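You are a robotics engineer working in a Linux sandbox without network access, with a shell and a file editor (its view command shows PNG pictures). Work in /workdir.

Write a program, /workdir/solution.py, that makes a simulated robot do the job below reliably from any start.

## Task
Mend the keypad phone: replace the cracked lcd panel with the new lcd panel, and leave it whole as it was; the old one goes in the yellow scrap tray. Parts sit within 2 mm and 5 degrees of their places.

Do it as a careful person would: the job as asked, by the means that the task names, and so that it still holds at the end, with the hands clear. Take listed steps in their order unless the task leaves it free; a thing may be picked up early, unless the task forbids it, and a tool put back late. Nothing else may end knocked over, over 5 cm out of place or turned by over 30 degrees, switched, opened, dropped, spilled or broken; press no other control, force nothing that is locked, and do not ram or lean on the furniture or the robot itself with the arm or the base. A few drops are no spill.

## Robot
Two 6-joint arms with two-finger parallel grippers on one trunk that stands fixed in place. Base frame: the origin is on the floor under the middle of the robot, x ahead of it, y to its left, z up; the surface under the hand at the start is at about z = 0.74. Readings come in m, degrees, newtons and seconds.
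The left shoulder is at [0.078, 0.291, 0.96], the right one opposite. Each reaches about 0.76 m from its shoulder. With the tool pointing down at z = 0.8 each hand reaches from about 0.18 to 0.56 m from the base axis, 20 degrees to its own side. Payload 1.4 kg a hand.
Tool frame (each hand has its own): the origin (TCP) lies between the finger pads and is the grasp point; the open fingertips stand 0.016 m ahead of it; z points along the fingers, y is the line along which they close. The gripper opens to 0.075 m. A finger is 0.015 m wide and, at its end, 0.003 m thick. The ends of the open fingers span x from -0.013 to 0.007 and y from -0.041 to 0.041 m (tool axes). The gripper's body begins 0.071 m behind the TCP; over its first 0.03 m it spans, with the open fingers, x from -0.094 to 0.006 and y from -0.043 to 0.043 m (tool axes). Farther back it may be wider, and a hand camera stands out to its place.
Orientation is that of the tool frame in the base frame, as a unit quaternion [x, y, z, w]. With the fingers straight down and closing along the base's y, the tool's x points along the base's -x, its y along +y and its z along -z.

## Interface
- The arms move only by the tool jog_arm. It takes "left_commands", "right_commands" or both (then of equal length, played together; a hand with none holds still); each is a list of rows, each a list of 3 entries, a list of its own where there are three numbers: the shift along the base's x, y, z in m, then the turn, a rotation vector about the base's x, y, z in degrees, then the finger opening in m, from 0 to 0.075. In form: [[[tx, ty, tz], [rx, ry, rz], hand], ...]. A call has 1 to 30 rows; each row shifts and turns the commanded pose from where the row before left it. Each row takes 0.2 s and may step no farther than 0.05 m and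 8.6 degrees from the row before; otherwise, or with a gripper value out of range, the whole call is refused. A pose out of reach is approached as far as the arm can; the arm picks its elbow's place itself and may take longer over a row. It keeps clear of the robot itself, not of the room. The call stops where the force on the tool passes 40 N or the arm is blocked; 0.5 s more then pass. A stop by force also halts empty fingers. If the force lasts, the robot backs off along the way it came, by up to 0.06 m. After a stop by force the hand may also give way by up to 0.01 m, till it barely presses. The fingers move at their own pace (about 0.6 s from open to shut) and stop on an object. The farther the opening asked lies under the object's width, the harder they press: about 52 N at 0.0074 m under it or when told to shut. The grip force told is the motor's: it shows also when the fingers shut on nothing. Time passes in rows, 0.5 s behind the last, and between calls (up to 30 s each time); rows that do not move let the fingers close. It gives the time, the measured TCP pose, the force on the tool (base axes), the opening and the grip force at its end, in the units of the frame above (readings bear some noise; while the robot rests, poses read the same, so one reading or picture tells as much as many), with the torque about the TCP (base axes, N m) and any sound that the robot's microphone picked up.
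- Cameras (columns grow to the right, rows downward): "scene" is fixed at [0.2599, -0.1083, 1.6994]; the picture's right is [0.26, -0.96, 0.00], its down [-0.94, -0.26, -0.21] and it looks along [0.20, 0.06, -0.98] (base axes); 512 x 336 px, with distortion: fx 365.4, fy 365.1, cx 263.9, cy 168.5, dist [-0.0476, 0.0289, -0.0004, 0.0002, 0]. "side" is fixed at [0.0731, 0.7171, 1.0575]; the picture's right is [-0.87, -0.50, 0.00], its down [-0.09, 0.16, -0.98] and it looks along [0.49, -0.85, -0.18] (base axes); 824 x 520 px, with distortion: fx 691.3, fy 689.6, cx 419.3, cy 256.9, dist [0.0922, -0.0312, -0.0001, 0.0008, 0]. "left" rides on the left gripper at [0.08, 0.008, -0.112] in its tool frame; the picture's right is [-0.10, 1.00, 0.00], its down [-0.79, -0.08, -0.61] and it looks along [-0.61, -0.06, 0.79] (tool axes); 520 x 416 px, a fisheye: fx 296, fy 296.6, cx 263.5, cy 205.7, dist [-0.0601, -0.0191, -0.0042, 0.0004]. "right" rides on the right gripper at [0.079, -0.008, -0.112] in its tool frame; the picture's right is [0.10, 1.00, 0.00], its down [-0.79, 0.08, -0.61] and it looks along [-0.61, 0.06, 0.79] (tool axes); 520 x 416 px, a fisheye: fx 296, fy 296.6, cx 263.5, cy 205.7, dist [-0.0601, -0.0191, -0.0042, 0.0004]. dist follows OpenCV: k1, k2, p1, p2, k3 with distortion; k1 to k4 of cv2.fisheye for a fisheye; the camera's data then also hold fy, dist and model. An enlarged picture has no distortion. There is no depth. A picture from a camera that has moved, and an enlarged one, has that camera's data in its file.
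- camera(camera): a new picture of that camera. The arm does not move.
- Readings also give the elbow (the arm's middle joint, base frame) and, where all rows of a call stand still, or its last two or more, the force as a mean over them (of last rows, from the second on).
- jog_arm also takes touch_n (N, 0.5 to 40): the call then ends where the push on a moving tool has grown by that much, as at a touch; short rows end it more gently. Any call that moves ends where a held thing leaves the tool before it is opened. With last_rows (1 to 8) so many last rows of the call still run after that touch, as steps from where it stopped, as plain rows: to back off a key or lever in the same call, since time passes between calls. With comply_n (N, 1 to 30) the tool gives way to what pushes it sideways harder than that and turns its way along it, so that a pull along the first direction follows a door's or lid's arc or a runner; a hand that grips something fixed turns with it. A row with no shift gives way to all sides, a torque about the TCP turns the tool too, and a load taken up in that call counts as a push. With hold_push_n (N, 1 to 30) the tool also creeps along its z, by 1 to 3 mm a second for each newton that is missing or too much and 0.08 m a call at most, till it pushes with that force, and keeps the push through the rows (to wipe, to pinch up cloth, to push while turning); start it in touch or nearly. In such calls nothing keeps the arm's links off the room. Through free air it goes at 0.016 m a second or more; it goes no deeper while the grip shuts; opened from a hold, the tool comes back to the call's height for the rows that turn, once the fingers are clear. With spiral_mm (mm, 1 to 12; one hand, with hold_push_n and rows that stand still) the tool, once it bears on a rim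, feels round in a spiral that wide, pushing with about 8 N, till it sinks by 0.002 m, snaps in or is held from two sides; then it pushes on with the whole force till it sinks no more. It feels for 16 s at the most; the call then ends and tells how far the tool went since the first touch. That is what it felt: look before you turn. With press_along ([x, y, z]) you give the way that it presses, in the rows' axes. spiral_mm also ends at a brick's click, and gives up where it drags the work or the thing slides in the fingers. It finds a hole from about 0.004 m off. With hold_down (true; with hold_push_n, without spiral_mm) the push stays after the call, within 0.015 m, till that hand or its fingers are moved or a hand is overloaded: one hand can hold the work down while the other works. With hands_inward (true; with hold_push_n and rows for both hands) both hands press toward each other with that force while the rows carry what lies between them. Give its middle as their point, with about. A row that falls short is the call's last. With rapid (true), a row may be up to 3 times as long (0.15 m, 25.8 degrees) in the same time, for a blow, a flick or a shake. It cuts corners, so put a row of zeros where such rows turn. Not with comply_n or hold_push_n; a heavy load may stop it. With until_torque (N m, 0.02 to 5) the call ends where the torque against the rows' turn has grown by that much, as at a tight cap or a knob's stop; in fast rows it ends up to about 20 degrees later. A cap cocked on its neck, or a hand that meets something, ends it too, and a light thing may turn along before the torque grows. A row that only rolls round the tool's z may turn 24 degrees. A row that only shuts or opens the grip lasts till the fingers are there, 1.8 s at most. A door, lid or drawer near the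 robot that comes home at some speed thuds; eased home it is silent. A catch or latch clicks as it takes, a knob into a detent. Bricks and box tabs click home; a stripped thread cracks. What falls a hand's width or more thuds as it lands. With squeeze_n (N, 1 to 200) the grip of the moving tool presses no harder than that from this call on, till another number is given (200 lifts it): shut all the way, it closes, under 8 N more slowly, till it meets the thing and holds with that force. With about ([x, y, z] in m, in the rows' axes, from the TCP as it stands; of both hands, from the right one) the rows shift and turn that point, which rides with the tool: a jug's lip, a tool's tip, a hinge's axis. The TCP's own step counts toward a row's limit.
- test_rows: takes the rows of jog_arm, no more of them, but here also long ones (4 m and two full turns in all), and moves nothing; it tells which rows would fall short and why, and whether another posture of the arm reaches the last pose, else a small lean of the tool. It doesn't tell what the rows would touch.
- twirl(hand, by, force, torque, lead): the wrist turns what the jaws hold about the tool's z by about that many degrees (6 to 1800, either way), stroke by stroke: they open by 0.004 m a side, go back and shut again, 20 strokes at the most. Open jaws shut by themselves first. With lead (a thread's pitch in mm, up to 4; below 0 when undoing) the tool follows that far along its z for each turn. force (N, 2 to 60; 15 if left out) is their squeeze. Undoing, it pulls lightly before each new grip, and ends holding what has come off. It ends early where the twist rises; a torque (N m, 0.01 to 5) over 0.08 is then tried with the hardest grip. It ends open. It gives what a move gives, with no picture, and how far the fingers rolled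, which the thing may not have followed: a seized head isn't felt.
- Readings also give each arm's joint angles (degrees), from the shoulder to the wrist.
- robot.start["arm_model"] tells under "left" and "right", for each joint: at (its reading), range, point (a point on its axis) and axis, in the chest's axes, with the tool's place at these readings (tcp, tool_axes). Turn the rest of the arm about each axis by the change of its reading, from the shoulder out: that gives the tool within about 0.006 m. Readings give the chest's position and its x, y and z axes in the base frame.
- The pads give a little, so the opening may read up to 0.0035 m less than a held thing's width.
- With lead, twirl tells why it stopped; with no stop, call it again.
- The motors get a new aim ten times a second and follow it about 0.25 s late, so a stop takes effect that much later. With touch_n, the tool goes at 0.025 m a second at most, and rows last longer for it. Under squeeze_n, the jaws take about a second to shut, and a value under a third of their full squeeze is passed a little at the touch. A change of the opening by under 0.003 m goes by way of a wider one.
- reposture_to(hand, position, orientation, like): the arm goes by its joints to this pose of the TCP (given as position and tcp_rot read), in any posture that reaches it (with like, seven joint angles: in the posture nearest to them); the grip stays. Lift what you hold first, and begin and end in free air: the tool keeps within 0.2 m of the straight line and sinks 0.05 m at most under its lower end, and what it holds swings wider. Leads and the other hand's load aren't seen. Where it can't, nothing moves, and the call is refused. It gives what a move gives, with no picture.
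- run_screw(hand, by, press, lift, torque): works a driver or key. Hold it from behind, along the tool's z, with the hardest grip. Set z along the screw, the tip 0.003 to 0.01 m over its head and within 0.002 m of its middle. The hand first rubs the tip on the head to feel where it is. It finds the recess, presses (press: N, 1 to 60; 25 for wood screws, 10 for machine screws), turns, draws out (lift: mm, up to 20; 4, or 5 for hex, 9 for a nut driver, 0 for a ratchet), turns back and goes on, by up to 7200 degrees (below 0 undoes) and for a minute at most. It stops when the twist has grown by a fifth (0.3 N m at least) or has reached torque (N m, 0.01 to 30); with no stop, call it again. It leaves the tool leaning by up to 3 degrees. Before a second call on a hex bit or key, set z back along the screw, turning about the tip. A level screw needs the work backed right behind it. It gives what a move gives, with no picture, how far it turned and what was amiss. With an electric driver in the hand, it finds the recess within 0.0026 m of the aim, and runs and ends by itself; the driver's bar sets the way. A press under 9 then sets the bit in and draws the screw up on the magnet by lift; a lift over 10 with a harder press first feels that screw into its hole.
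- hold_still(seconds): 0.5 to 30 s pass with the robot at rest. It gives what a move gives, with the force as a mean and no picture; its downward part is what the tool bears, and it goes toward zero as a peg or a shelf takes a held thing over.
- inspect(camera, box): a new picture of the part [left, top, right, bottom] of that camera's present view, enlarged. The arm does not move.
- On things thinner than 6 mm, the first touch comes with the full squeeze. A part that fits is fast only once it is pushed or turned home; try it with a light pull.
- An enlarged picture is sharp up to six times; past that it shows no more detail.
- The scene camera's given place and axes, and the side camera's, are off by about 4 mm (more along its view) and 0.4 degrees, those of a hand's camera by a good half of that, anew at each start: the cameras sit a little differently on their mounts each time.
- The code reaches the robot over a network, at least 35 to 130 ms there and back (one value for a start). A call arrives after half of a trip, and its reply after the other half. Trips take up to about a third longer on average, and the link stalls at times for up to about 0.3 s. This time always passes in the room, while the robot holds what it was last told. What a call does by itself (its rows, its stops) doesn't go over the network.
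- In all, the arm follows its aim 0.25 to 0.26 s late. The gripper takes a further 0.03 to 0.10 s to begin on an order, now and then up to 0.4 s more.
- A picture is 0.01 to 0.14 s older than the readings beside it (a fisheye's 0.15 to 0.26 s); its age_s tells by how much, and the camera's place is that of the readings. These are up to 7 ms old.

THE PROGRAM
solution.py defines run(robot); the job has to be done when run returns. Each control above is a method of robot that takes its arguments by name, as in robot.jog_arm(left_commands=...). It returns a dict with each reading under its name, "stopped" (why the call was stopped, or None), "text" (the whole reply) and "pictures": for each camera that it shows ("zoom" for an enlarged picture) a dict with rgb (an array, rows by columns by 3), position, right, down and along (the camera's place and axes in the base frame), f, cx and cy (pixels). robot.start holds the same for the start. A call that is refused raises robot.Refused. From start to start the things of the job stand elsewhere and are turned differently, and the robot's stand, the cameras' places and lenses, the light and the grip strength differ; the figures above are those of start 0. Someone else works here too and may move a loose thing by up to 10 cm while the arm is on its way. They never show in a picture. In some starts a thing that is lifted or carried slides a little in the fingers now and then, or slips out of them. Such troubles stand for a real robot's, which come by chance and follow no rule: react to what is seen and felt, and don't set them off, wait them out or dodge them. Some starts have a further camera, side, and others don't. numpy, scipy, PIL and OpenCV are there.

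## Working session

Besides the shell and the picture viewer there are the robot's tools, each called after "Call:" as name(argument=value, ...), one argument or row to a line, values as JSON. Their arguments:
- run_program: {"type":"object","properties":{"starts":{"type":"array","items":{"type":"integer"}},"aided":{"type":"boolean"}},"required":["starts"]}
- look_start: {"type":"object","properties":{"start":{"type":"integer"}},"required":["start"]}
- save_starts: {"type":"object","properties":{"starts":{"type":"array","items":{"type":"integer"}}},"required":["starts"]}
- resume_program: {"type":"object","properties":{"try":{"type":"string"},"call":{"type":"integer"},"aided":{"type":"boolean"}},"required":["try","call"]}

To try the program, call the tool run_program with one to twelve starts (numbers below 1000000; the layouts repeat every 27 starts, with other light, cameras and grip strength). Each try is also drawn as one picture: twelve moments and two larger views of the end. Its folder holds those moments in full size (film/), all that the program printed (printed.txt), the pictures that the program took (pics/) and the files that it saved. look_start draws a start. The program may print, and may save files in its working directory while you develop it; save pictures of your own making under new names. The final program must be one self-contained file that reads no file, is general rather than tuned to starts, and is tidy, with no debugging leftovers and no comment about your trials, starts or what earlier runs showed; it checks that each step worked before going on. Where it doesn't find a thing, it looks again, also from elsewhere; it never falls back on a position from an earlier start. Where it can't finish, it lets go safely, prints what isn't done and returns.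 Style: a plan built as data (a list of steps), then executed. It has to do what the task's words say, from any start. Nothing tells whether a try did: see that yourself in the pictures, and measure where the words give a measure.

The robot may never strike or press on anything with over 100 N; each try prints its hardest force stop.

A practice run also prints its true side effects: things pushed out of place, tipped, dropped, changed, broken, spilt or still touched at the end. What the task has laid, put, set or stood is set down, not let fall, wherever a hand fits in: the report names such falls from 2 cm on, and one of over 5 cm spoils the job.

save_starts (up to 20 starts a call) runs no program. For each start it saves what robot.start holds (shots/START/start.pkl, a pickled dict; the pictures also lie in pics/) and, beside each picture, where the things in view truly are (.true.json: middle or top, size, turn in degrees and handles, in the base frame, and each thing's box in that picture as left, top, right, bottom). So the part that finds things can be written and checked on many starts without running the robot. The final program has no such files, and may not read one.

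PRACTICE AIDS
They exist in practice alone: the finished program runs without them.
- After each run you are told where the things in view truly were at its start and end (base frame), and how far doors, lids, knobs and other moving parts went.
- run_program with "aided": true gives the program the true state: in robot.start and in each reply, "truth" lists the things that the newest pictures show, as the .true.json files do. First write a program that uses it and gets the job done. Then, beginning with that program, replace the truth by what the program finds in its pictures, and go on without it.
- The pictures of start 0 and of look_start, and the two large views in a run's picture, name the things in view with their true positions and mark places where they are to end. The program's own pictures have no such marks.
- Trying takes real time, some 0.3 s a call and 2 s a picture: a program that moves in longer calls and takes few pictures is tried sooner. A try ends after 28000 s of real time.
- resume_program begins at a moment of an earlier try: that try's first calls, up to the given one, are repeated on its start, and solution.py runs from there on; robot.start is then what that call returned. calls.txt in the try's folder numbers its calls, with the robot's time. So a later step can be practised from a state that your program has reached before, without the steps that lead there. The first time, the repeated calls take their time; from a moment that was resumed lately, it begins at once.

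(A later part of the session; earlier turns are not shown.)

```bash
cd /workdir && ls && ls src dev && wc -l src/*.py && cat mk.sh && cat src/a_geom.py src/b_vision.py
```

```text
dev
dump.py
mk.sh
mont.py
pics
runs
shots
solution.py
src
start0
v
dev:
__pycache__
all.py
core.py
devtools.py
e1.py
e10.py
e2.py
e3.py
e4.py
e5.py
e6.py
e7.py
e8.py
e9.py
ed.py
ehead.py
fit.py
kin.py
lab.py
lg.py
mont.py
off.py
plot.py
r.sh
res.py
sn.py
sub.py
sum.sh
t1.py
t10.py
t11.py
t12.py
t13.py
t14.py
t15.py
t16.py
t17.py
t2.py
t3.py
t4.py
t5.py
t6.py
t7.py
t8.py
t9.py
trace.txt

src:
a_geom.py
b_vision.py
c_shapes.py
d_arm.py
e_bench.py
f_parts.py
g_job.py
   87 src/a_geom.py
  250 src/b_vision.py
   50 src/c_shapes.py
  263 src/d_arm.py
   81 src/e_bench.py
   70 src/f_parts.py
  457 src/g_job.py
 1258 total
#!/bin/bash
# dev build: core + dev tools + experiment
cd /workdir; cat src/[a-y]_*.py dev/devtools.py > dev/core.py; cat dev/core.py "$@" > solution.py; python3 -c "import ast;ast.parse(open('solution.py').read())"
import copy
import itertools
import time
from dataclasses import dataclass, replace

import cv2
import numpy as np
from scipy.ndimage import gaussian_filter1d
from scipy.spatial.transform import Rotation

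cv2.setNumThreads(1)


# ---------------------------------------------------------------- geometry (mm, 4 x 4 poses)

def turn(vector):
    """Rotation matrix of a rotation vector in degrees."""
    return cv2.Rodrigues(np.radians(np.asarray(vector, float)))[0]


def turn_of(matrix):
    return np.degrees(Rotation.from_matrix(matrix[:3, :3]).as_rotvec())


def frame(place=(0, 0, 0), axes=None):
    pose = np.eye(4)
    pose[:3, 3] = place
    if axes is not None:
        pose[:3, :3] = axes
    return pose


def shift(x=0.0, y=0.0, z=0.0):
    return frame((x, y, z))


def spin(x=0.0, y=0.0, z=0.0):
    return frame(axes=turn((x, y, z)))


def nudged(step):
    return frame(step[:3], turn(step[3:]))


def inverse(pose):
    return frame(-pose[:3, :3].T @ pose[:3, 3], pose[:3, :3].T)


def carry(pose, points):
    return np.asarray(points, float) @ pose[:3, :3].T + pose[:3, 3]


def gap(goal, pose):
    """The shift and the turn, in the outer axes, that lead from pose to goal."""
    return np.r_[goal[:3, 3] - pose[:3, 3], turn_of(goal[:3, :3] @ pose[:3, :3].T)]


def moved(pose, step):
    return frame(pose[:3, 3] + step[:3], turn(step[3:]) @ pose[:3, :3])


def heading(pose):
    return np.degrees(np.arctan2(pose[1, 0], pose[0, 0]))


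def tilt(pose):
    return np.degrees(np.arccos(np.clip(pose[2, 2], -1, 1)))


def level(pose):
    return frame(pose[:3, 3], turn((0, 0, heading(pose))))


def squared(axes):
    u, _, v = np.linalg.svd(np.array(axes, float))
    return u @ v


def pointing(place, azimuth, lean):
    """Fingers down, the tool's x toward azimuth, the fingertips tipped that way by lean."""
    return frame(place, turn((0, 0, azimuth)) @ np.diag([1.0, -1, -1]) @ turn((0, lean, 0)))


def corners(low, high):
    return np.array(list(itertools.product(*zip(low, high))), float)


# ---------------------------------------------------------------- pictures

class Picture:
    def __init__(self, data, pose=None):
        self.rgb = np.asarray(data["rgb"], np.float32)
        self.size = np.array(self.rgb.shape[1::-1])
        self.focal = np.array([data["f"], data.get("fy", data["f"])])
        self.centre = np.array([data["cx"], data["cy"]])
        self.lens, self.dist = data.get("model"), data.get("dist")
        axes = squared(np.array([data["right"], data["down"], data["along"]]).T)
        self.pose = frame(np.array(data["position"]) * 1000, axes) if pose is None else pose

    def pixels(self, seen):
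        """Pixels of points given in the camera's frame."""
        flat = seen[:, :2] / np.maximum(seen[:, 2:], 1e-3)
        if self.lens == "fisheye":
            radius = np.hypot(seen[:, 0], seen[:, 1]) + 1e-9
            angle = np.arctan2(radius, seen[:, 2])
            bent = angle * np.polyval([*self.dist[::-1], 1], angle ** 2)
            flat = seen[:, :2] * (bent / radius)[:, None]
        elif self.lens:
            k1, k2, _, _, k3 = self.dist
            flat = flat * np.polyval([k3, k2, k1, 1], np.minimum((flat ** 2).sum(1), 1.5))[:, None]
        return flat * self.focal + self.centre

    def project(self, points):
        return self.pixels(carry(inverse(self.pose), points))

    def holds(self, pixels, margin=3):
        return ((pixels > margin) & (pixels < self.size - 1 - margin)).all(1)

    def sample(self, pixels):
        pixels = pixels.astype(np.float32)
        return cv2.remap(self.rgb, pixels[..., 0], pixels[..., 1], cv2.INTER_LINEAR, borderMode=cv2.BORDER_REPLICATE)

    def box_round(self, points, margin, least=0):
        pixels = self.project(points)
        margin = max(margin, (least - np.ptp(pixels, axis=0).max()) / 2)
        low = np.clip(pixels.min(0) - margin, 0, self.size - 30)
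        high = np.clip(pixels.max(0) + margin, low + 30, self.size)
        return [int(v) for v in (*low, *high)]


class Outline:
    """Points on a thing's edges, each with the edge's direction and its outward side."""

    def __init__(self, points, along, outward, slack):
        self.points, self.along, self.outward = (np.array(v, float) for v in (points, along, outward))
        self.slack = np.broadcast_to(slack, len(self.points))

    def __add__(self, other):
        return Outline(*(np.concatenate([a, b]) for a, b in zip(vars(self).values(), vars(other).values())))

    def only(self, chosen):
        return Outline(*(v[chosen] for v in vars(self).values()))

    def at(self, pose):
        axes = pose[:3, :3].T
        return Outline(carry(pose, self.points), self.along @ axes, self.outward @ axes, self.slack)


def flat_outline(points, outward, z, slack):
    outward = np.c_[np.array(outward, float), np.zeros(len(points))]
    return Outline(np.c_[np.array(points, float), np.full(len(points), z)], np.cross((0, 0, 1), outward), outward, slack)


def rectangle(xs, ys, z, radius=0.0, pitch=4.0, sides="nsew", slack=0.1):
    """The rim of a level face. slack tells how far the wall under it may face the camera."""
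    points, outward = [], []
    inset = max(radius, 0.7)
    for side, normal, edge, span in (("s", (0, -1), ys[0], xs), ("n", (0, 1), ys[1], xs),
                                     ("w", (-1, 0), xs[0], ys), ("e", (1, 0), xs[1], ys)):
        if side in sides:
            count = max(2, round((span[1] - span[0] - 2 * inset) / pitch))
            for t in np.linspace(span[0] + inset, span[1] - inset, 2 * count + 1)[1::2]:
                points.append((t, edge) if side in "ns" else (edge, t))
                outward.append(normal)
    for i, j in itertools.product((0, 1), repeat=2):
        if radius > 2 and "we"[i] in sides and "sn"[j] in sides:
            sign = np.array([2 * i - 1, 2 * j - 1])
            for angle in np.radians((15, 45, 75)):
                normal = sign * (np.cos(angle), np.sin(angle))
                points.append((xs[i], ys[j]) + radius * (normal - sign))
                outward.append(normal)
    return flat_outline(points, outward, z, slack)


def foot(xs, ys, z, radius=0.0, pitch=4.0):
    """The lower rim of upright walls, which shows only where they face the camera."""
    rim = rectangle(xs, ys, z, radius, pitch)
    return Outline(rim.points, rim.along, -rim.outward, -0.1)


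def ellipse(x, y, z, a, b, count=12):
    angles = np.arange(count) * 2 * np.pi / count
    round_ = np.c_[np.cos(angles), np.sin(angles)]
    normals = round_ / (a, b)
    return flat_outline((x, y) + round_ * (a, b), normals / np.linalg.norm(normals, axis=1)[:, None], z, 1.0)


def circle(x, y, z, radius, count=12):
    return ellipse(x, y, z, radius, radius, count)


def screened(eye, points, blocks):
    """Which points lie behind one of the blocks (pose, low corner, high corner) as seen from eye."""
    hidden = np.zeros(len(points), bool)
    for pose, low, high in blocks:
        start = carry(inverse(pose), points)
        way = carry(inverse(pose), eye) - start + 1e-9
        near, far = (low - start) / way, (high - start) / way
        enter, leave = np.minimum(near, far).max(1), np.maximum(near, far).min(1)
        hidden |= (enter < leave) & (enter > 0.002) & (enter < 1)
    return hidden


def find_edges(picture, pixels, normals, reach):
    """How far along each normal the likeliest colour edge lies, and how strong it is."""
    steps = np.arange(-reach - 2, reach + 2.01, 0.25)
    line = pixels[:, None] + normals[:, None] * steps[None, :, None]
    across = normals[:, None, ::-1] * (-1.5, 1.5)
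    profile = sum(picture.sample(line + k * across) for k in (-1, 0, 1)) / 3
    slope = 4 * np.linalg.norm(gaussian_filter1d(profile, 2.5, axis=1, order=1), axis=2)
    peak = np.zeros(slope.shape, bool)
    peak[:, 8:-8] = (slope[:, 8:-8] >= slope[:, 7:-9]) & (slope[:, 8:-8] > slope[:, 9:-7])
    best = np.clip((peak * np.sqrt(slope) * np.exp(-0.5 * (steps / reach) ** 2)).argmax(1), 1, len(steps) - 2)
    rows = np.arange(len(pixels))
    before, at, after = (slope[rows, best + k] for k in (-1, 0, 1))
    between = np.clip(0.5 * (before - after) / np.minimum(before - 2 * at + after, -1e-6), -1, 1)
    return steps[best] + 0.25 * between, at * peak[rows, best]


class Shape:
    """An outline and the boxes (low corner, high corner) of the same thing that can hide parts of it."""

    def __init__(self, outline, boxes=()):
        self.outline, self.boxes = outline, list(boxes)

    def __add__(self, other):
        return Shape(self.outline + other.outline, self.boxes + other.boxes)

    def at(self, pose):
        """The shape after a shift."""
        return Shape(self.outline.at(pose), [carry(pose, box) for box in self.boxes])

    def blocks(self, pose):
        return [(pose, low, high) for low, high in self.boxes]

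    def seen(self, picture, pose, blocks):
        """The outline's points that show in the picture, their pixels and the edges' normals there."""
        placed, eye = self.outline.at(pose), picture.pose[:3, 3]
        sight = eye - placed.points
        facing = (sight * placed.outward).sum(1) / np.linalg.norm(sight, axis=1)
        pixels = picture.project(placed.points)
        shown = (facing < placed.slack) & picture.holds(pixels) & ~screened(eye, placed.points, [*blocks, *self.blocks(pose)])
        tangents = picture.project(placed.points + 0.05 * placed.along) - pixels
        normals = tangents[:, ::-1] * (1, -1) / (np.linalg.norm(tangents, axis=1)[:, None] + 1e-9)
        return self.outline.points[shown], pixels[shown], normals[shown]


class Fit:
    """A pose, the share and count of outline points that lie on edges, and the pose's uncertainty."""

    def __init__(self, pose, share=0.0, count=0, spread=np.full(6, 99.0)):
        self.pose, self.share, self.count, self.spread = pose, share, count, spread


LOOSE = (30, 30, 30, 15, 15, 15)


def track(picture, shape, pose, reaches=(12, 8, 5, 3, 2, 2), blocks=(), doubt=LOOSE, prior=None):
    """Fits a shape to the picture's edges, starting from pose. doubt is how far it may be from prior."""
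    prior = pose if prior is None else prior
    view = inverse(picture.pose)
    firmness = 0.5 / np.array(doubt, float)
    for reach in reaches:
        points, pixels, normals = shape.seen(picture, pose, blocks)
        if len(points) < 8:
            return Fit(pose)
        offsets, strength = find_edges(picture, pixels, normals, reach)
        edges = pixels + normals * offsets[:, None]

        def misfit(trial):
            return ((picture.pixels(carry(view @ trial, points)) - edges) * normals).sum(1)

        errors = misfit(pose)
        slopes = np.array([(misfit(pose @ nudged(0.01 * axis)) - errors) / 0.01 for axis in np.eye(6)]).T
        away = inverse(prior) @ pose
        away = np.r_[away[:3, 3], turn_of(away)]
        step = np.zeros(6)
        for scale in np.geomspace(reach, max(0.3, reach / 6), 6):
            weights = (strength > 3) / (1 + ((errors + slopes @ step) / scale) ** 2)
            normal = slopes.T @ (slopes * weights[:, None]) + np.diag(firmness ** 2)
            step = -np.linalg.solve(normal, slopes.T @ (weights * errors) + firmness ** 2 * away)
        pose = pose @ nudged(step)
    good = (np.abs(misfit(pose)) < 0.7) & (strength > 3)
    return Fit(pose, good.mean(), good.sum(), 0.5 * np.sqrt(np.diag(np.linalg.inv(normal))))


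def edge_field(picture, blur):
    """For each pixel, the cosine and sine of twice the edge normal's angle, scaled by how clear the edge is."""
    image = cv2.GaussianBlur(picture.rgb, (0, 0), 1.0)
    gx, gy = (cv2.Sobel(image, -1, *order, scale=1 / 8) for order in ((1, 0), (0, 1)))
    xx, yy, xy = ((a * b).sum(2) for a, b in ((gx, gx), (gy, gy), (gx, gy)))
    return cv2.GaussianBlur(np.dstack([xx - yy, 2 * xy]) / (xx + yy + 25)[..., None], (0, 0), blur)


def sweep(picture, shape, poses, span, blocks=(), keep=4):
    """The level shifts of the poses, up to span, that lay the outline best on the picture's edges."""
    scale = picture.focal[0] / np.linalg.norm(poses[0][:3, 3] - picture.pose[:3, 3])
    pitch = max(3 / scale, span / 20)
    field = edge_field(picture, 0.7 * pitch * scale)
    steps = np.arange(-round(span / pitch), round(span / pitch) + 1) * pitch
    shifts = np.array([(x, y, 0) for x in steps for y in steps])
    found = []
    for pose in poses:
        points, _, normals = shape.seen(picture, pose, blocks)
        if len(points) < 8:
            continue
        pixels = picture.project((carry(pose, points) + shifts[:, None]).reshape(-1, 3)).reshape(len(shifts), -1, 2)
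        values = cv2.remap(field, *np.moveaxis(pixels.astype(np.float32), 2, 0), cv2.INTER_LINEAR)
        doubled = np.c_[normals[:, 0] ** 2 - normals[:, 1] ** 2, 2 * normals[:, 0] * normals[:, 1]]
        scores = (values * doubled).sum(2).mean(1).reshape(len(steps), -1).astype(np.float32)
        peaks = np.flatnonzero(scores >= cv2.dilate(scores, np.ones((3, 3))))
        found += [(scores.flat[peak], shift(*shifts[peak]) @ pose) for peak in peaks]
    return [pose for _, pose in sorted(found, key=lambda item: -item[0])[:keep]]


def locate(picture, shape, pose, span, turns=(0,), lifts=(0,), blocks=(), doubt=LOOSE, keep=4, enough=0.85):
    """The best fit of a shape within span of pose, also tried at those turns about its z and those heights."""
    guesses = [shift(z=lift) @ pose @ spin(z=angle) for angle in turns for lift in lifts]
    best = Fit(pose)
    for guess, reaches in itertools.product(sweep(picture, shape, guesses, span, blocks, keep), ((5, 3), (12, 8, 5, 3))):
        fit = track(picture, shape, guess, reaches + (3, 2, 2), blocks, doubt)
        if fit.count > best.count:
            best = fit
        if best.share > enough:
            break
    return best


def refit(picture, shape, pose, blocks, doubt, span):
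    """The fit of a shape that should be very near pose, but may have slid within span."""
    fit = max((track(picture, shape, pose, reaches + (3, 3, 2, 2), blocks, doubt) for reaches in ((5,), (12, 8, 5))), key=lambda each: each.share)
    if fit.share > 0.8:
        return fit
    wide = locate(picture, shape, pose, span, (0, -5, 5), (0, -3), blocks, 4 * np.array(doubt), keep=6)
    return max(fit, wide, key=lambda each: each.share)
```

```bash
cd /workdir && cat src/c_shapes.py src/d_arm.py
```

```text
# ---------------------------------------------------------------- shapes (mm)
# The holder's frame stands on the bench under the middle of the phone: x across it, y toward the keypad end.

HOLDER = Shape(rectangle((-33.55, 33.55), (-87.55, 87.55), 8, 5.8, 5, slack=0.5)
               + rectangle((-13, 13), (-70, -58), 25.9, pitch=2.5, sides="swe")
               + rectangle((-13, 13), (58, 70), 25.9, pitch=2.5, sides="nwe")
               + circle(-25, -78, 9.8, 4) + circle(25, -78, 9.8, 4) + circle(-25, 78, 9.8, 4) + circle(25, 78, 9.8, 4),
               [((-24.3, -57.3, 23), (24.3, 57.3, 26.5)), ((-12.8, -69.8, 9), (12.8, 69.8, 25.5)), ((-7, -88, 12), (7, -70, 28))])
OPEN_FRONT = Shape(rectangle((-17.97, 17.97), (4.16, 46.16), 27.95, slack=0.2) + rectangle((-24, 24), (-57, 57), 26.4, 7.3, slack=0.05))

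# A loose thing's frame lies in the middle of its underside.
BACK_SHAPE = Shape(rectangle((-24, 24), (-57, 57), 12.55, 7.3) + circle(0, -18.78, 12.55, 4.7, 16)
                   + rectangle((-7, 7), (-42.9, -32.65), 12.55, pitch=1.8, sides="ns", slack=1)
                   + rectangle((-17, 17), (-56.5, 0), 12.55, sides="s", slack=1), [((-24, -57, 0), (24, 57, 12.4))])
BOARD_SHAPE = Shape(rectangle((-21.2, 21.2), (-54.4, 54.4), 1, 4.5, slack=0.3)
                    + rectangle((-14.05, 11.9), (-4.7, 10.15), 2, pitch=2.5, slack=0.3)
                    + rectangle((-17.05, 16.8), (14.3, 44.1), 2, pitch=3, slack=0.3) + ellipse(0, -38, 5.2, 8.05, 5.55, 20),
                    [((-21.2, -54.4, -0.2), (21.2, 54.4, 0.8))])
PANEL_SHAPE = Shape(rectangle((-17.52, 17.52), (-23, 23), 3.1, pitch=2.5) + foot((-17.5, 17.5), (-23, 23), 0, pitch=4)
                    + rectangle((-17.52, 17.52), (-23, 23), 3.1, pitch=4, sides="s", slack=1)
                    + rectangle((-10, 10), (11, 23), 3.2, pitch=2, sides="swe", slack=1), [((-17.5, -23, 0), (17.5, 23, 3))])
GREEN_DOT = Shape(circle(0, -10.57, 3.2, 6, 28))
TRAY_SHAPE = Shape(rectangle((-45, 45), (-55, 55), 24, 10, slack=0) + foot((-45, 45), (-55, 55), 0, 10))

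# A finger's outline as its hand's camera sees it: (tool x, distance outside the opening, tool z), from the tool's end.
FINGER_LINES = (((4.0, 0.18, 0), (-3.0, 0.18, 0), 4), ((-7.7, 0.18, -3.25), (-16.7, 0.15, -13.5), 8),
                ((6.35, 3.15, -3.15), (6.25, 7.2, -26), 10), ((6.4, 8.7, -30.9), (6.5, 12.9, -41.1), 8),
                ((6.1, 1.2, -0.2), (6.1, 2.0, -0.2), 3))
TCP_TO_TIP = shift(z=16)


def finger_shape(opening):
    points, along = [], []
    for side, (start, end, count) in itertools.product((-1, 1), FINGER_LINES):
        start, end = (np.array([x, side * (opening / 2 + out), z]) for x, out, z in (start, end))
        points += list(np.linspace(start, end, count))
        along += [(end - start) / np.linalg.norm(end - start)] * count
    return Shape(Outline(points, along, np.zeros((len(points), 3)), 1.0))


def hand_blocks(tip, opening):
    """Boxes round the fingers and the gripper's body."""
    blocks = [(tip, (-110, -60, -130), (9, 60, -72))]
    for side, (back, thick, low, high) in itertools.product(
            (-1, 1), ((-12, 5, -7, 1), (-21, 7, -17, -7), (-33, 10, -30, -17), (-55, 16, -45, -30), (-95, 26, -75, -45))):
        ys = sorted((side * (opening / 2 - 0.7), side * (opening / 2 + thick)))
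        blocks.append((tip, (back, ys[0], low), (7.5, ys[1], high)))
    return blocks


# ---------------------------------------------------------------- the arms

class Trouble(Exception):
    """A step did not work."""


JOINTS = [0, 1, 3, 4, 5, 6]
SHOULDER, ROLL = np.eye(6)[1], np.eye(6)[5]
STIFFNESS = np.array([1400, 1400, 1400, 175, 175, 175])
LAG = np.array([0.45, 1.5, 0.7, 0.9, 0.8, 0.7])
KICK = np.array([0.9, 2.7, 1.4, 1.5, 1.4, 1.0])
PULSE_GAIN = np.array([0.5, 1.0, 0.8, 0.6, 0.5, 0.5])
PULSE_SCATTER = np.array([0.04, 0.25, 0.3, 0.12, 0.06, 0.06])
COMFORT = np.array([[-140, -60, 27, -70, 30, -116], [165, 110, 150, 81, 150, 116]])


class Arm:
    """One arm. Poses are those of the point between the fingertips, corrected by what the camera has shown."""

    def __init__(self, robot, side):
        self.robot, self.side = robot, side
        start = robot.start
        model = start["arm_model"][side]
        chest = frame(np.array(start["chest position"]) * 1000, np.array(start["chest axes"]).T)
        self.home = np.array(model["at"])[JOINTS]
        self.limits = np.array(model["range"])[JOINTS]
        self.pivots = carry(chest, np.array(model["point"])[JOINTS] * 1000)
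        axes = np.array(model["axis"])[JOINTS] @ chest[:3, :3].T
        self.axes = axes / np.linalg.norm(axes, axis=1)[:, None]
        self.shoulder = self.pivots[0]
        self.home_tip = chest @ frame(np.array(model["tcp"]) * 1000, squared(np.array(model["tool_axes"]).T)) @ TCP_TO_TIP
        self.lens = Picture(start["pictures"][side])
        self.mount = inverse(self.home_tip) @ self.lens.pose
        self.offsets = np.zeros(6)
        self.lag, self.kick, self.bias = LAG.copy(), KICK.copy(), np.zeros(6)
        self.heard = ""
        self.read(start)
        self.aim = self.joints.copy()
        self.opening = self.width

    def forward(self, joints):
        """The tip's pose and its change with each joint."""
        pose, pivots, axes = np.eye(4), [], []
        for pivot, axis, angle in zip(self.pivots, self.axes, joints - self.home):
            pivots.append(carry(pose, pivot))
            axes.append(pose[:3, :3] @ axis)
            rotation = turn(axis * angle)
            pose = pose @ frame(pivot - rotation @ pivot, rotation)
        pose = pose @ self.home_tip
        return pose, np.vstack([np.radians(np.cross(axes, pose[:3, 3] - np.array(pivots))).T, np.array(axes).T])

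    def solve(self, goal, joints):
        """The joint readings near the given ones that bring the tip to goal, and by how many mm they miss it."""
        weights = np.array([1, 1, 1, 5, 5, 5])
        for _ in range(20):
            pose, slopes = self.forward(joints + self.offsets)
            error = gap(goal, pose) * weights
            if np.abs(error).max() < 0.02:
                break
            slopes = slopes * weights[:, None]
            step = np.linalg.solve(slopes.T @ slopes + 0.02 * np.eye(6), slopes.T @ error)
            joints = joints + step * min(1, 25 / np.abs(step).max())
            joints[2] = max(joints[2], 12)
        return joints, np.linalg.norm(error)

    def bearing(self, place):
        return np.degrees(np.arctan2(place[1] - self.shoulder[1], place[0] - self.shoulder[0]))

    def posture(self, goal):
        """The joint readings for a pose, and how many degrees they stay inside the range where the arm works well."""
        swing = self.bearing(goal[:3, 3]) - self.bearing(self.home_tip[:3, 3])
        twist = heading(goal) - heading(self.home_tip) - swing
        roll = (self.home[5] + twist * np.sign(self.axes[5, 2]) + 180) % 360 - 180
        joints, miss = self.solve(goal, np.array([self.home[0] + swing * np.sign(self.axes[0, 2]), 45, 75, 65, 90, roll]))
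        return joints, min((joints - COMFORT[0]).min(), (COMFORT[1] - joints).min()) - 10 * miss

    def raised(self, pose, z):
        """The pose at height z or over, drawn toward the shoulder where the arm would be stretched."""
        pose = shift(z=max(0, z - pose[2, 3])) @ pose
        inward = shift(*turn((0, 0, self.bearing(pose[:3, 3]))) @ (-6, 0, 0))
        for _ in range(20):
            if self.posture(pose)[0][2] > 22:
                break
            pose = inward @ pose
        return pose

    def lifted(self, height):
        return self.raised(self.tip, self.tip[2, 3] + height)

    def read(self, reply):
        side = self.side
        coarse = np.array(reply[side + "_joint angles"])[JOINTS]
        tip = frame(np.array(reply[side + "_position"]) * 1000,
                    Rotation.from_quat(reply[side + "_tcp_rot"]).as_matrix()) @ TCP_TO_TIP
        pose, slopes = self.forward(coarse)
        weights = np.array([10, 10, 10, 17, 17, 17])
        system = np.vstack([slopes * weights[:, None], 35 * np.eye(6)])
        self.joints = coarse + np.linalg.lstsq(system, np.r_[gap(tip, pose) * weights, np.zeros(6)], rcond=None)[0]
        self.width = reply[side + "_gripper_width"] * 1000
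        self.force = np.array(reply[side + "_contact_force"])
        self.heard += reply.get("heard", "")
        self.reply, self.moved = reply, True

    @property
    def tip(self):
        return self.forward(self.joints + self.offsets)[0]

    def is_really_at(self, tip):
        for _ in range(3):
            pose, slopes = self.forward(self.joints + self.offsets)
            self.offsets = self.offsets + np.linalg.solve(slopes.T @ slopes + 1e-3 * np.eye(6), slopes.T @ gap(tip, pose))

    def look(self, points=None, margin=12):
        """A picture from the hand's camera, enlarged round the points."""
        self.lens.pose = self.tip @ self.mount
        time.sleep(0.25 * self.moved)
        self.moved = False
        if points is None:
            return Picture(self.robot.camera(camera=self.side)["pictures"][self.side], self.lens.pose)
        reply = self.robot.inspect(camera=self.side, box=self.lens.box_round(points, margin, 190))
        return Picture(reply["pictures"]["zoom"], self.lens.pose)

    def blocks(self):
        return hand_blocks(self.tip, self.width)

    def play(self, aims, **options):
        """Sends joint aims as rows, one each."""
        to_tcp = inverse(TCP_TO_TIP)
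        aims = np.clip(aims, self.limits[:, 0] + 0.3, self.limits[:, 1] - 0.3)
        poses = [self.forward(aim)[0] @ to_tcp for aim in (self.aim, *aims)]
        steps = [gap(after, before) for before, after in zip(poses, poses[1:])]
        rows = [[(step[:3] / 1000).tolist(), step[3:].tolist(), float(np.clip(self.opening, 0, 75)) / 1000] for step in steps]
        for first in range(0, len(rows), 30):
            self.read(self.robot.jog_arm(**{self.side + "_commands": rows[first:first + 30]}, rapid=True, **options))
            self.aim = aims[min(first + 30, len(rows)) - 1]
            if stopped := self.reply["stopped"] or next((text for name, text in self.reply.items() if "out of reach" in name), None):
                self.regain()
                raise Trouble(f"the {self.side} arm was stopped: {stopped}")

    @property
    def rest(self):
        """The aims at which the joints stay where they are."""
        return self.joints + self.bias

    def grip(self, opening, rows=1, **options):
        self.opening = opening
        self.play([self.aim] * rows, **options)

    def go(self, *goals, pace=25.0):
        """Swings through the goals, with an even change of height; the joints' friction is allowed for on the way."""
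        pose, path = self.tip, [self.joints]
        for goal in goals:
            begin, end = path[-1], self.posture(goal)[0]
            way = goal[:3, 3] - pose[:3, 3]
            count = int(max(np.linalg.norm(way) / pace, np.abs(end - begin).max() / 9)) + 1
            for part in np.arange(1, count + 1) / count:
                guess = begin + part * (end - begin)
                between = self.forward(guess + self.offsets)[0]
                between[2, 3] = pose[2, 3] + part * way[2]
                path.append(self.solve(between, guess)[0])
            pose = goal
        slack, slacks = np.zeros(6), []
        for step in np.diff(path, axis=0):
            slack = np.clip(slack + 4 * step / self.lag, -1, 1)
            slacks.append(slack)
        aims = np.array(path) + self.bias + self.lag * [slacks[0], *slacks]
        self.play([*aims, aims[-1], path[-1] + self.bias])
        ahead = np.clip(path[-1] - self.joints, -1, 1) * (np.abs(slack) == 1)
        trace2("   go", path[-1] - self.joints, slack, self.bias, self.lag)
        self.bias = self.bias + 0.2 * ahead
        self.lag = np.clip(self.lag + 0.2 * slack * ahead, 0.3 * LAG, 2 * LAG)

    def strain(self, force):
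        """How far the joints' aims must lie ahead of them for the tip to push with that force (N)."""
        return np.degrees(self.forward(self.joints)[1][:3].T @ np.array(force, float)) / STIFFNESS

    def lowering(self, joints):
        """The shoulder's turn that lowers the tip by a millimetre."""
        return SHOULDER / -self.forward(joints)[1][2, 1]

    def over(self, goal, height):
        """The pose from which the shoulder alone lowers the tip by height onto goal."""
        joints = self.solve(goal, self.joints)[0]
        return self.forward(joints - height * self.lowering(joints) + self.offsets)[0]

    def land(self, drop, force=3.0):
        """Lowers the hand by the shoulder alone till it bears on something about drop mm below."""
        rest, per_mm, top = self.rest, self.lowering(self.joints), self.tip[2, 3]
        push = SHOULDER * self.strain((0, 0, -force))
        begin = SHOULDER * self.lag
        for depth in (drop, drop + 4, drop + 8):
            end = SHOULDER * self.lag + push + depth * per_mm
            self.play([*(rest + np.linspace(begin, end, int((end - begin)[1] / 0.35) + 2)), rest + end])
            trace("   land", drop, depth, "sank", top - self.tip[2, 3], "ahead", self.aim - self.rest, "lag", self.lag[1], "push", push[1], "F", self.force)
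            if (self.aim - self.rest - self.lag - push / 2)[1] > 0:
                return
            begin = end
        raise Trouble(f"the {self.side} hand found nothing to bear on")

    def bear(self, pushes):
        """With the hand in touch, plays rows of (force along x, y, z in N, roll in degrees), and eases off."""
        rest = self.rest + SHOULDER * self.lag
        self.play([*(rest + self.strain(push[:3]) + ROLL * push[3] for push in pushes), rest, rest - SHOULDER * self.lag / 2])

    def regain(self):
        """After a stop, makes the commanded pose known again."""
        tcp = self.forward(self.joints)[0] @ inverse(TCP_TO_TIP)
        self.aim = self.joints.copy()
        try:
            self.read(self.robot.reposture_to(hand=self.side, position=(tcp[:3, 3] / 1000).tolist(), like=self.reply[self.side + "_joint angles"],
                                              orientation=Rotation.from_matrix(tcp[:3, :3]).as_quat().tolist()))
        except self.robot.Refused as refusal:
            print(refusal)

    def pulse(self, steps):
        """Moves stuck joints by small steps with a short push past their friction."""
        before, rest, signs = self.joints, self.rest, np.sign(steps)
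        self.play([rest + signs * self.kick + steps / PULSE_GAIN, rest + steps])
        done = self.joints - before
        stuck = signs * done < 0.3 * np.abs(steps)
        short = (np.clip(0.5 * signs * (steps - done) / PULSE_GAIN, -0.4, 0.3) + 0.04 * KICK * stuck) * np.abs(signs)
        self.kick = np.clip(self.kick + 0.65 * short, 0.4 * KICK, 2 * KICK)
        self.bias = self.bias + 0.35 * signs * short - np.clip(0.3 * done, -0.2, 0.2) * (signs == 0) * (np.abs(done) > 0.15)
        return done

    def off(self, goal, point=(0, 0, 0)):
        """By how much a point that rides with the tip misses its goal, and its change with each joint, in the goal's axes."""
        pose, slopes = self.forward(self.joints + self.offsets)
        slopes[:3] += np.radians(np.cross(slopes[3:].T, pose[:3, :3] @ point)).T
        axes = np.kron(np.eye(2), goal[:3, :3].T)
        return axes @ gap(goal @ shift(*point), pose @ shift(*point)), axes @ slopes

    def settle(self, goal, within, point=(0, 0, 0), tries=10):
        """Pulses as few joints as will do till the tip is at goal, within those bounds."""
        for _ in range(tries):
            error, slopes = self.off(goal, point)
            error, slopes = error / within, slopes / np.array(within)[:, None]
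            if np.abs(error).max() < 1:
                return
            effect = (slopes ** 2).sum(0)
            plans = []
            for chosen, damping in itertools.product(np.array(list(itertools.product((False, True), repeat=6)))[1:], (1e-2, 2e-3, 3e-4)):
                used, steps = slopes[:, chosen], np.zeros(6)
                steps[chosen] = np.linalg.solve(used.T @ used + np.diag(damping * effect[chosen]), used.T @ error)
                rest = error - slopes @ steps
                scatter = effect @ (PULSE_SCATTER ** 2 * chosen + (0.2 * steps) ** 2)
                plans.append((max(np.abs(rest).max(), 0.8), rest @ rest + 0.3 * scatter, tuple(steps)))
            steps = np.array(min(plans)[2])
            done = self.pulse(steps * min(1, 1.2 / np.abs(steps).max()))
            trace2("   pulse", error * within, steps, done)

    def find_fingers(self):
        """Corrects the camera's place on the hand from the outline of the fingers."""
        fingers, tip = finger_shape(self.width), self.tip
        picture = self.look(carry(tip, fingers.outline.points), 18)
        fit = locate(picture, fingers, tip, 8, lifts=(0, -3, 3), doubt=(10, 10, 10, 0.1, 0.1, 0.1), keep=6, enough=0.9)
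        snap("fingers_" + self.side, picture, tip=tip, width=self.width, fit=fit.pose)
        trace("fingers", self.side, fit.share, gap(inverse(tip) @ fit.pose, np.eye(4)), fit.spread)
        if fit.share > 0.7:
            self.mount = inverse(fit.pose) @ picture.pose
        return fit.share > 0.7
```

```bash
cd /workdir && cat src/e_bench.py src/f_parts.py
```

```text
# ---------------------------------------------------------------- the bench from above, by colour

BENCH_Z = 740.0
CELL = 2.0
GRID = np.stack(np.meshgrid(np.arange(250, 750, CELL), np.arange(-320, 420, CELL), [BENCH_Z], indexing="ij"), -1)[:, :, 0]
BENCH_RGB = np.array([0.28, 0.43, 0.60], np.float32)
# Hue (degrees), saturation and value ranges in a picture balanced on the bench's blue.
COLOURS = {"bench": ((190, 230), (0.3, 1), (0.25, 0.9)), "red": ((-25, 14), (0.35, 1), (0.2, 9)),
           "orange": ((10, 40), (0.28, 1), (0.15, 9)), "yellow": ((32, 62), (0.45, 1), (0.2, 9)),
           "green": ((100, 175), (0.25, 1), (0.1, 9)), "pale": ((-180, 180), (0, 0.3), (0.3, 9)),
           "dark": ((-180, 180), (0, 0.75), (0, 0.42))}


def colours_in(picture, rgb):
    """For each colour, which of these samples from the picture have it."""
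    blue = picture.rgb[picture.rgb[..., 2] > 1.15 * picture.rgb[..., 0] + 15]
    gain = BENCH_RGB / np.median(blue, axis=0) if len(blue) > 500 else np.float32(1 / 255)
    hue, saturation, value = np.moveaxis(cv2.cvtColor(rgb * gain, cv2.COLOR_RGB2HSV), 2, 0)
    return {name: ((hue - h[0]) % 360 <= h[1] - h[0]) & (s[0] <= saturation) & (saturation <= s[1]) & (v[0] <= value) & (value <= v[1])
            for name, (h, s, v) in COLOURS.items()}


def colours_at(picture, points):
    return colours_in(picture, picture.sample(picture.project(points.reshape(-1, 3)).reshape(*points.shape[:2], 2)))


def silhouette(picture, colour):
    """A picture that shows only the hull of the largest patch of that colour."""
    mask = cv2.medianBlur(colours_in(picture, picture.rgb)[colour].astype(np.uint8), 5)
    patches = cv2.findContours(mask, cv2.RETR_EXTERNAL, cv2.CHAIN_APPROX_SIMPLE)[0]
    plain = copy.copy(picture)
    plain.rgb = np.zeros_like(picture.rgb)
    if patches:
        cv2.fillConvexPoly(plain.rgb, cv2.convexHull(max(patches, key=cv2.contourArea)), (255, 255, 255))
    return plain


class TopView:
    """What pictures show on a level plane over the bench, cell by cell."""

    def __init__(self, pictures, height=0.0, blocks=()):
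        self.known = np.zeros(GRID.shape[:2], bool)
        self.colours = {name: self.known for name in COLOURS}
        points = (GRID + (0, 0, height)).reshape(-1, 3)
        for picture in pictures:
            eye = picture.pose[:3, 3]
            steep = np.hypot(*(points - eye)[:, :2].T) < 1.8 * (eye[2] - points[:, 2])
            shown = steep & picture.holds(picture.project(points), 0)
            shown[shown] = ~screened(eye, points[shown], blocks)
            fresh = shown.reshape(self.known.shape) & ~self.known
            self.colours = {name: self.colours[name] | (has & fresh)
                            for name, has in colours_at(picture, points.reshape(GRID.shape)).items()}
            self.known = self.known | fresh

    def spots(self, pattern, keep=3):
        """The level poses at which a pattern of (colours, half size, centre) patches fits best, with their scores."""
        reach = int(max(np.hypot(*np.add(half, np.abs(centre))) for _, half, centre in pattern) / CELL) + 1
        cells = np.stack(np.meshgrid(*2 * [np.arange(-reach, reach + 1) * CELL], indexing="ij"), -1)
        layers = [(np.any([self.colours[name] for name in names.split()], axis=0) + 0.4 * ~self.known).astype(np.float32)
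                  for names, _, _ in pattern]
        angles, scores = np.arange(0, 360, 7.5), []
        for angle in angles:
            own, covered, score, total = cells @ turn((0, 0, angle))[:2, :2], False, 0.0, 0.0
            for layer, (_, half, centre) in zip(layers, pattern):
                inside = (np.abs(own - centre) <= half).all(2)
                kernel, covered = (inside & ~covered).astype(np.float32), covered | inside
                weight = float(kernel.sum()) ** 0.3
                match = cv2.filter2D(layer, -1, kernel / kernel.sum(), borderType=cv2.BORDER_CONSTANT)
                score, total = score + weight * np.log(0.05 + 0.95 * match), total + weight
            scores.append(np.exp(score / total))
        best, turns = np.max(scores, axis=0), angles[np.argmax(scores, axis=0)]
        peaks = np.flatnonzero(best >= cv2.dilate(best, np.ones((21, 21))))
        return [(best.flat[peak], frame(GRID.reshape(-1, 3)[peak], turn((0, 0, turns.flat[peak]))))
                for peak in peaks[np.argsort(-best.flat[peaks])[:keep]]]


def footprint(pose, size):
    """The cells under a thing."""
    return (np.abs(carry(inverse(level(pose)), GRID)[..., :2]) <= np.divide(size[:2], 2)).all(2)


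# ---------------------------------------------------------------- the things of the job

@dataclass(eq=False)
class Thing:
    name: str
    size: tuple
    pattern: list  # (colours, half size, centre) patches as seen from above; the earlier ones cover the later
    shape: Shape = None

    def corners(self, pose):
        return carry(pose, corners((-self.size[0] / 2, -self.size[1] / 2, 0), np.multiply(self.size, (0.5, 0.5, 1))))


@dataclass
class Hold:
    """How the fingers come to a part."""
    height: float  # of the fingertips over the part's underside
    spare: float  # opening beyond the part's width
    lands: bool  # whether the fingertips are set on what lies beside the part


@dataclass(eq=False)
class Part(Thing):
    seat: np.ndarray = None  # its place in the holder's frame
    play: float = 1.3  # how far its corners may lie beside that place
    squeeze: float = 25.0
    in_phone: Hold = None
    loose: Hold = None
    grips: tuple = ()  # (azimuth, lean) of the hand in the part's frame that suit the phone, the best first
    loose_grips: tuple = ()  # further ones for moves that keep away from the phone
    lead: np.ndarray = None  # where, from its seat, it first touches the phone on its way in
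    pushes: tuple = ()  # (force along the holder's x, y, z in N, roll in degrees) that bring it home from there


def wiggle(down, side, roll, count=8):
    angles = np.arange(count) * 2 * np.pi / count
    return tuple((side * np.cos(angle), side * np.sin(angle), -down, roll * np.sin(2 * angle)) for angle in angles)


PRESS = tuple((0, 0, -down, 0) for down in (8, 13, 18, 18, 12, 6))
MIDDLE = (0, 0)
PHONE = Thing("phone", (68, 176, 39), [("dark pale", (3, 3), (0, -19)), ("red", (24, 57), MIDDLE),
                                      ("pale dark bench", (34, 88), MIDDLE), ("bench", (60, 110), MIDDLE)], HOLDER)
TRAY = Thing("scrap tray", (90, 110, 24), [("yellow orange pale", (30, 30), MIDDLE), ("yellow", (45, 55), MIDDLE), ("bench dark", (53, 63), MIDDLE)],
             TRAY_SHAPE)
TRAY_FLOOR = 4.0
BACK = Part("back", (48, 114, 12.5), [("dark pale", (3, 3), (0, -19)), ("red", (24, 57), MIDDLE), ("bench dark", (40, 73), MIDDLE)], BACK_SHAPE,
            seat=shift(z=27), in_phone=Hold(3, 27, False), loose=Hold(3, 27, False), grips=((270, 0), (270, 5), (270, 10)),
            lead=shift(z=2.5), pushes=wiggle(4, 2.5, 1) + PRESS)
BOARD = Part("board", (42.4, 108.8, 3), [("pale dark red orange", (16, 14), (0, 29)), ("pale dark red orange", (11, 9), (0, -38)),
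                                         ("green", (21, 54), MIDDLE), ("bench dark pale", (28, 61), MIDDLE)], BOARD_SHAPE,
             seat=shift(z=28.5), squeeze=15, in_phone=Hold(-1.1, 16, False), loose=Hold(0, 10, True), grips=((270, 0), (270, 5), (270, 10)),
             lead=shift(z=3), pushes=wiggle(2, 2.5, 1) + ((0, 0, -3, 0),))
FLEX = ("orange red", (9, 5), (0, 17))
ROUND_PANEL = ("bench dark yellow", (23, 28), MIDDLE), ("bench yellow", (42, 48), MIDDLE)
NEW_PANEL = Part("new panel", (35, 46, 3.1), [("green", (4, 4), (0, -10.5)), FLEX, ("pale", (17.5, 23), MIDDLE), *ROUND_PANEL],
                 PANEL_SHAPE + GREEN_DOT, seat=shift(0, -23.88, 25.45), play=0.6, in_phone=Hold(0, 9, True), loose=Hold(0, 14, True),
                 grips=((270, 5), (270, 9), (270, 13)),
                 loose_grips=tuple((azimuth, lean) for lean in (0, -15, -25, -35, -42) for azimuth in (270, 90, 180, 0)),
                 lead=shift(1.7, 1.7, 2.0) @ spin(2.3, -2.2, 0),
                 pushes=tuple((-side, -side, -down, roll) for side, down, roll in (
                     (1, 1, 0), (1.5, 1, 0), (2, 1, 0), (2.5, 1, 0), (2.5, 1, 0), (2.5, 2.5, 0), (2.5, 3.5, 0.8), (2.5, 3.5, 1.5), (2.5, 3.5, 0),
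                     (2.5, 4.5, -0.8), (2.5, 4.5, -1.5), (2.5, 4.5, 0), (2.5, 5.5, 0.8), (2.5, 5.5, 1.5), (2.5, 5.5, 0), (2.5, 6, -1.5), (2.5, 6, 0))))
OLD_PANEL = replace(NEW_PANEL, name="cracked panel", shape=PANEL_SHAPE,
                    pattern=[FLEX, ("pale orange", (4, 4), (0, -10.5)), ("pale orange", (17.5, 23), MIDDLE), *ROUND_PANEL])
COVER = replace(BACK, name="cover", size=(48, 114, 5.55), shape=BACK_SHAPE.at(shift(z=-7)), seat=shift(z=34), in_phone=Hold(1.2, 27, False),
                loose=Hold(0, 14, True))
PANELS = (OLD_PANEL, NEW_PANEL)
PARTS = (*PANELS, BOARD, BACK, COVER)
```

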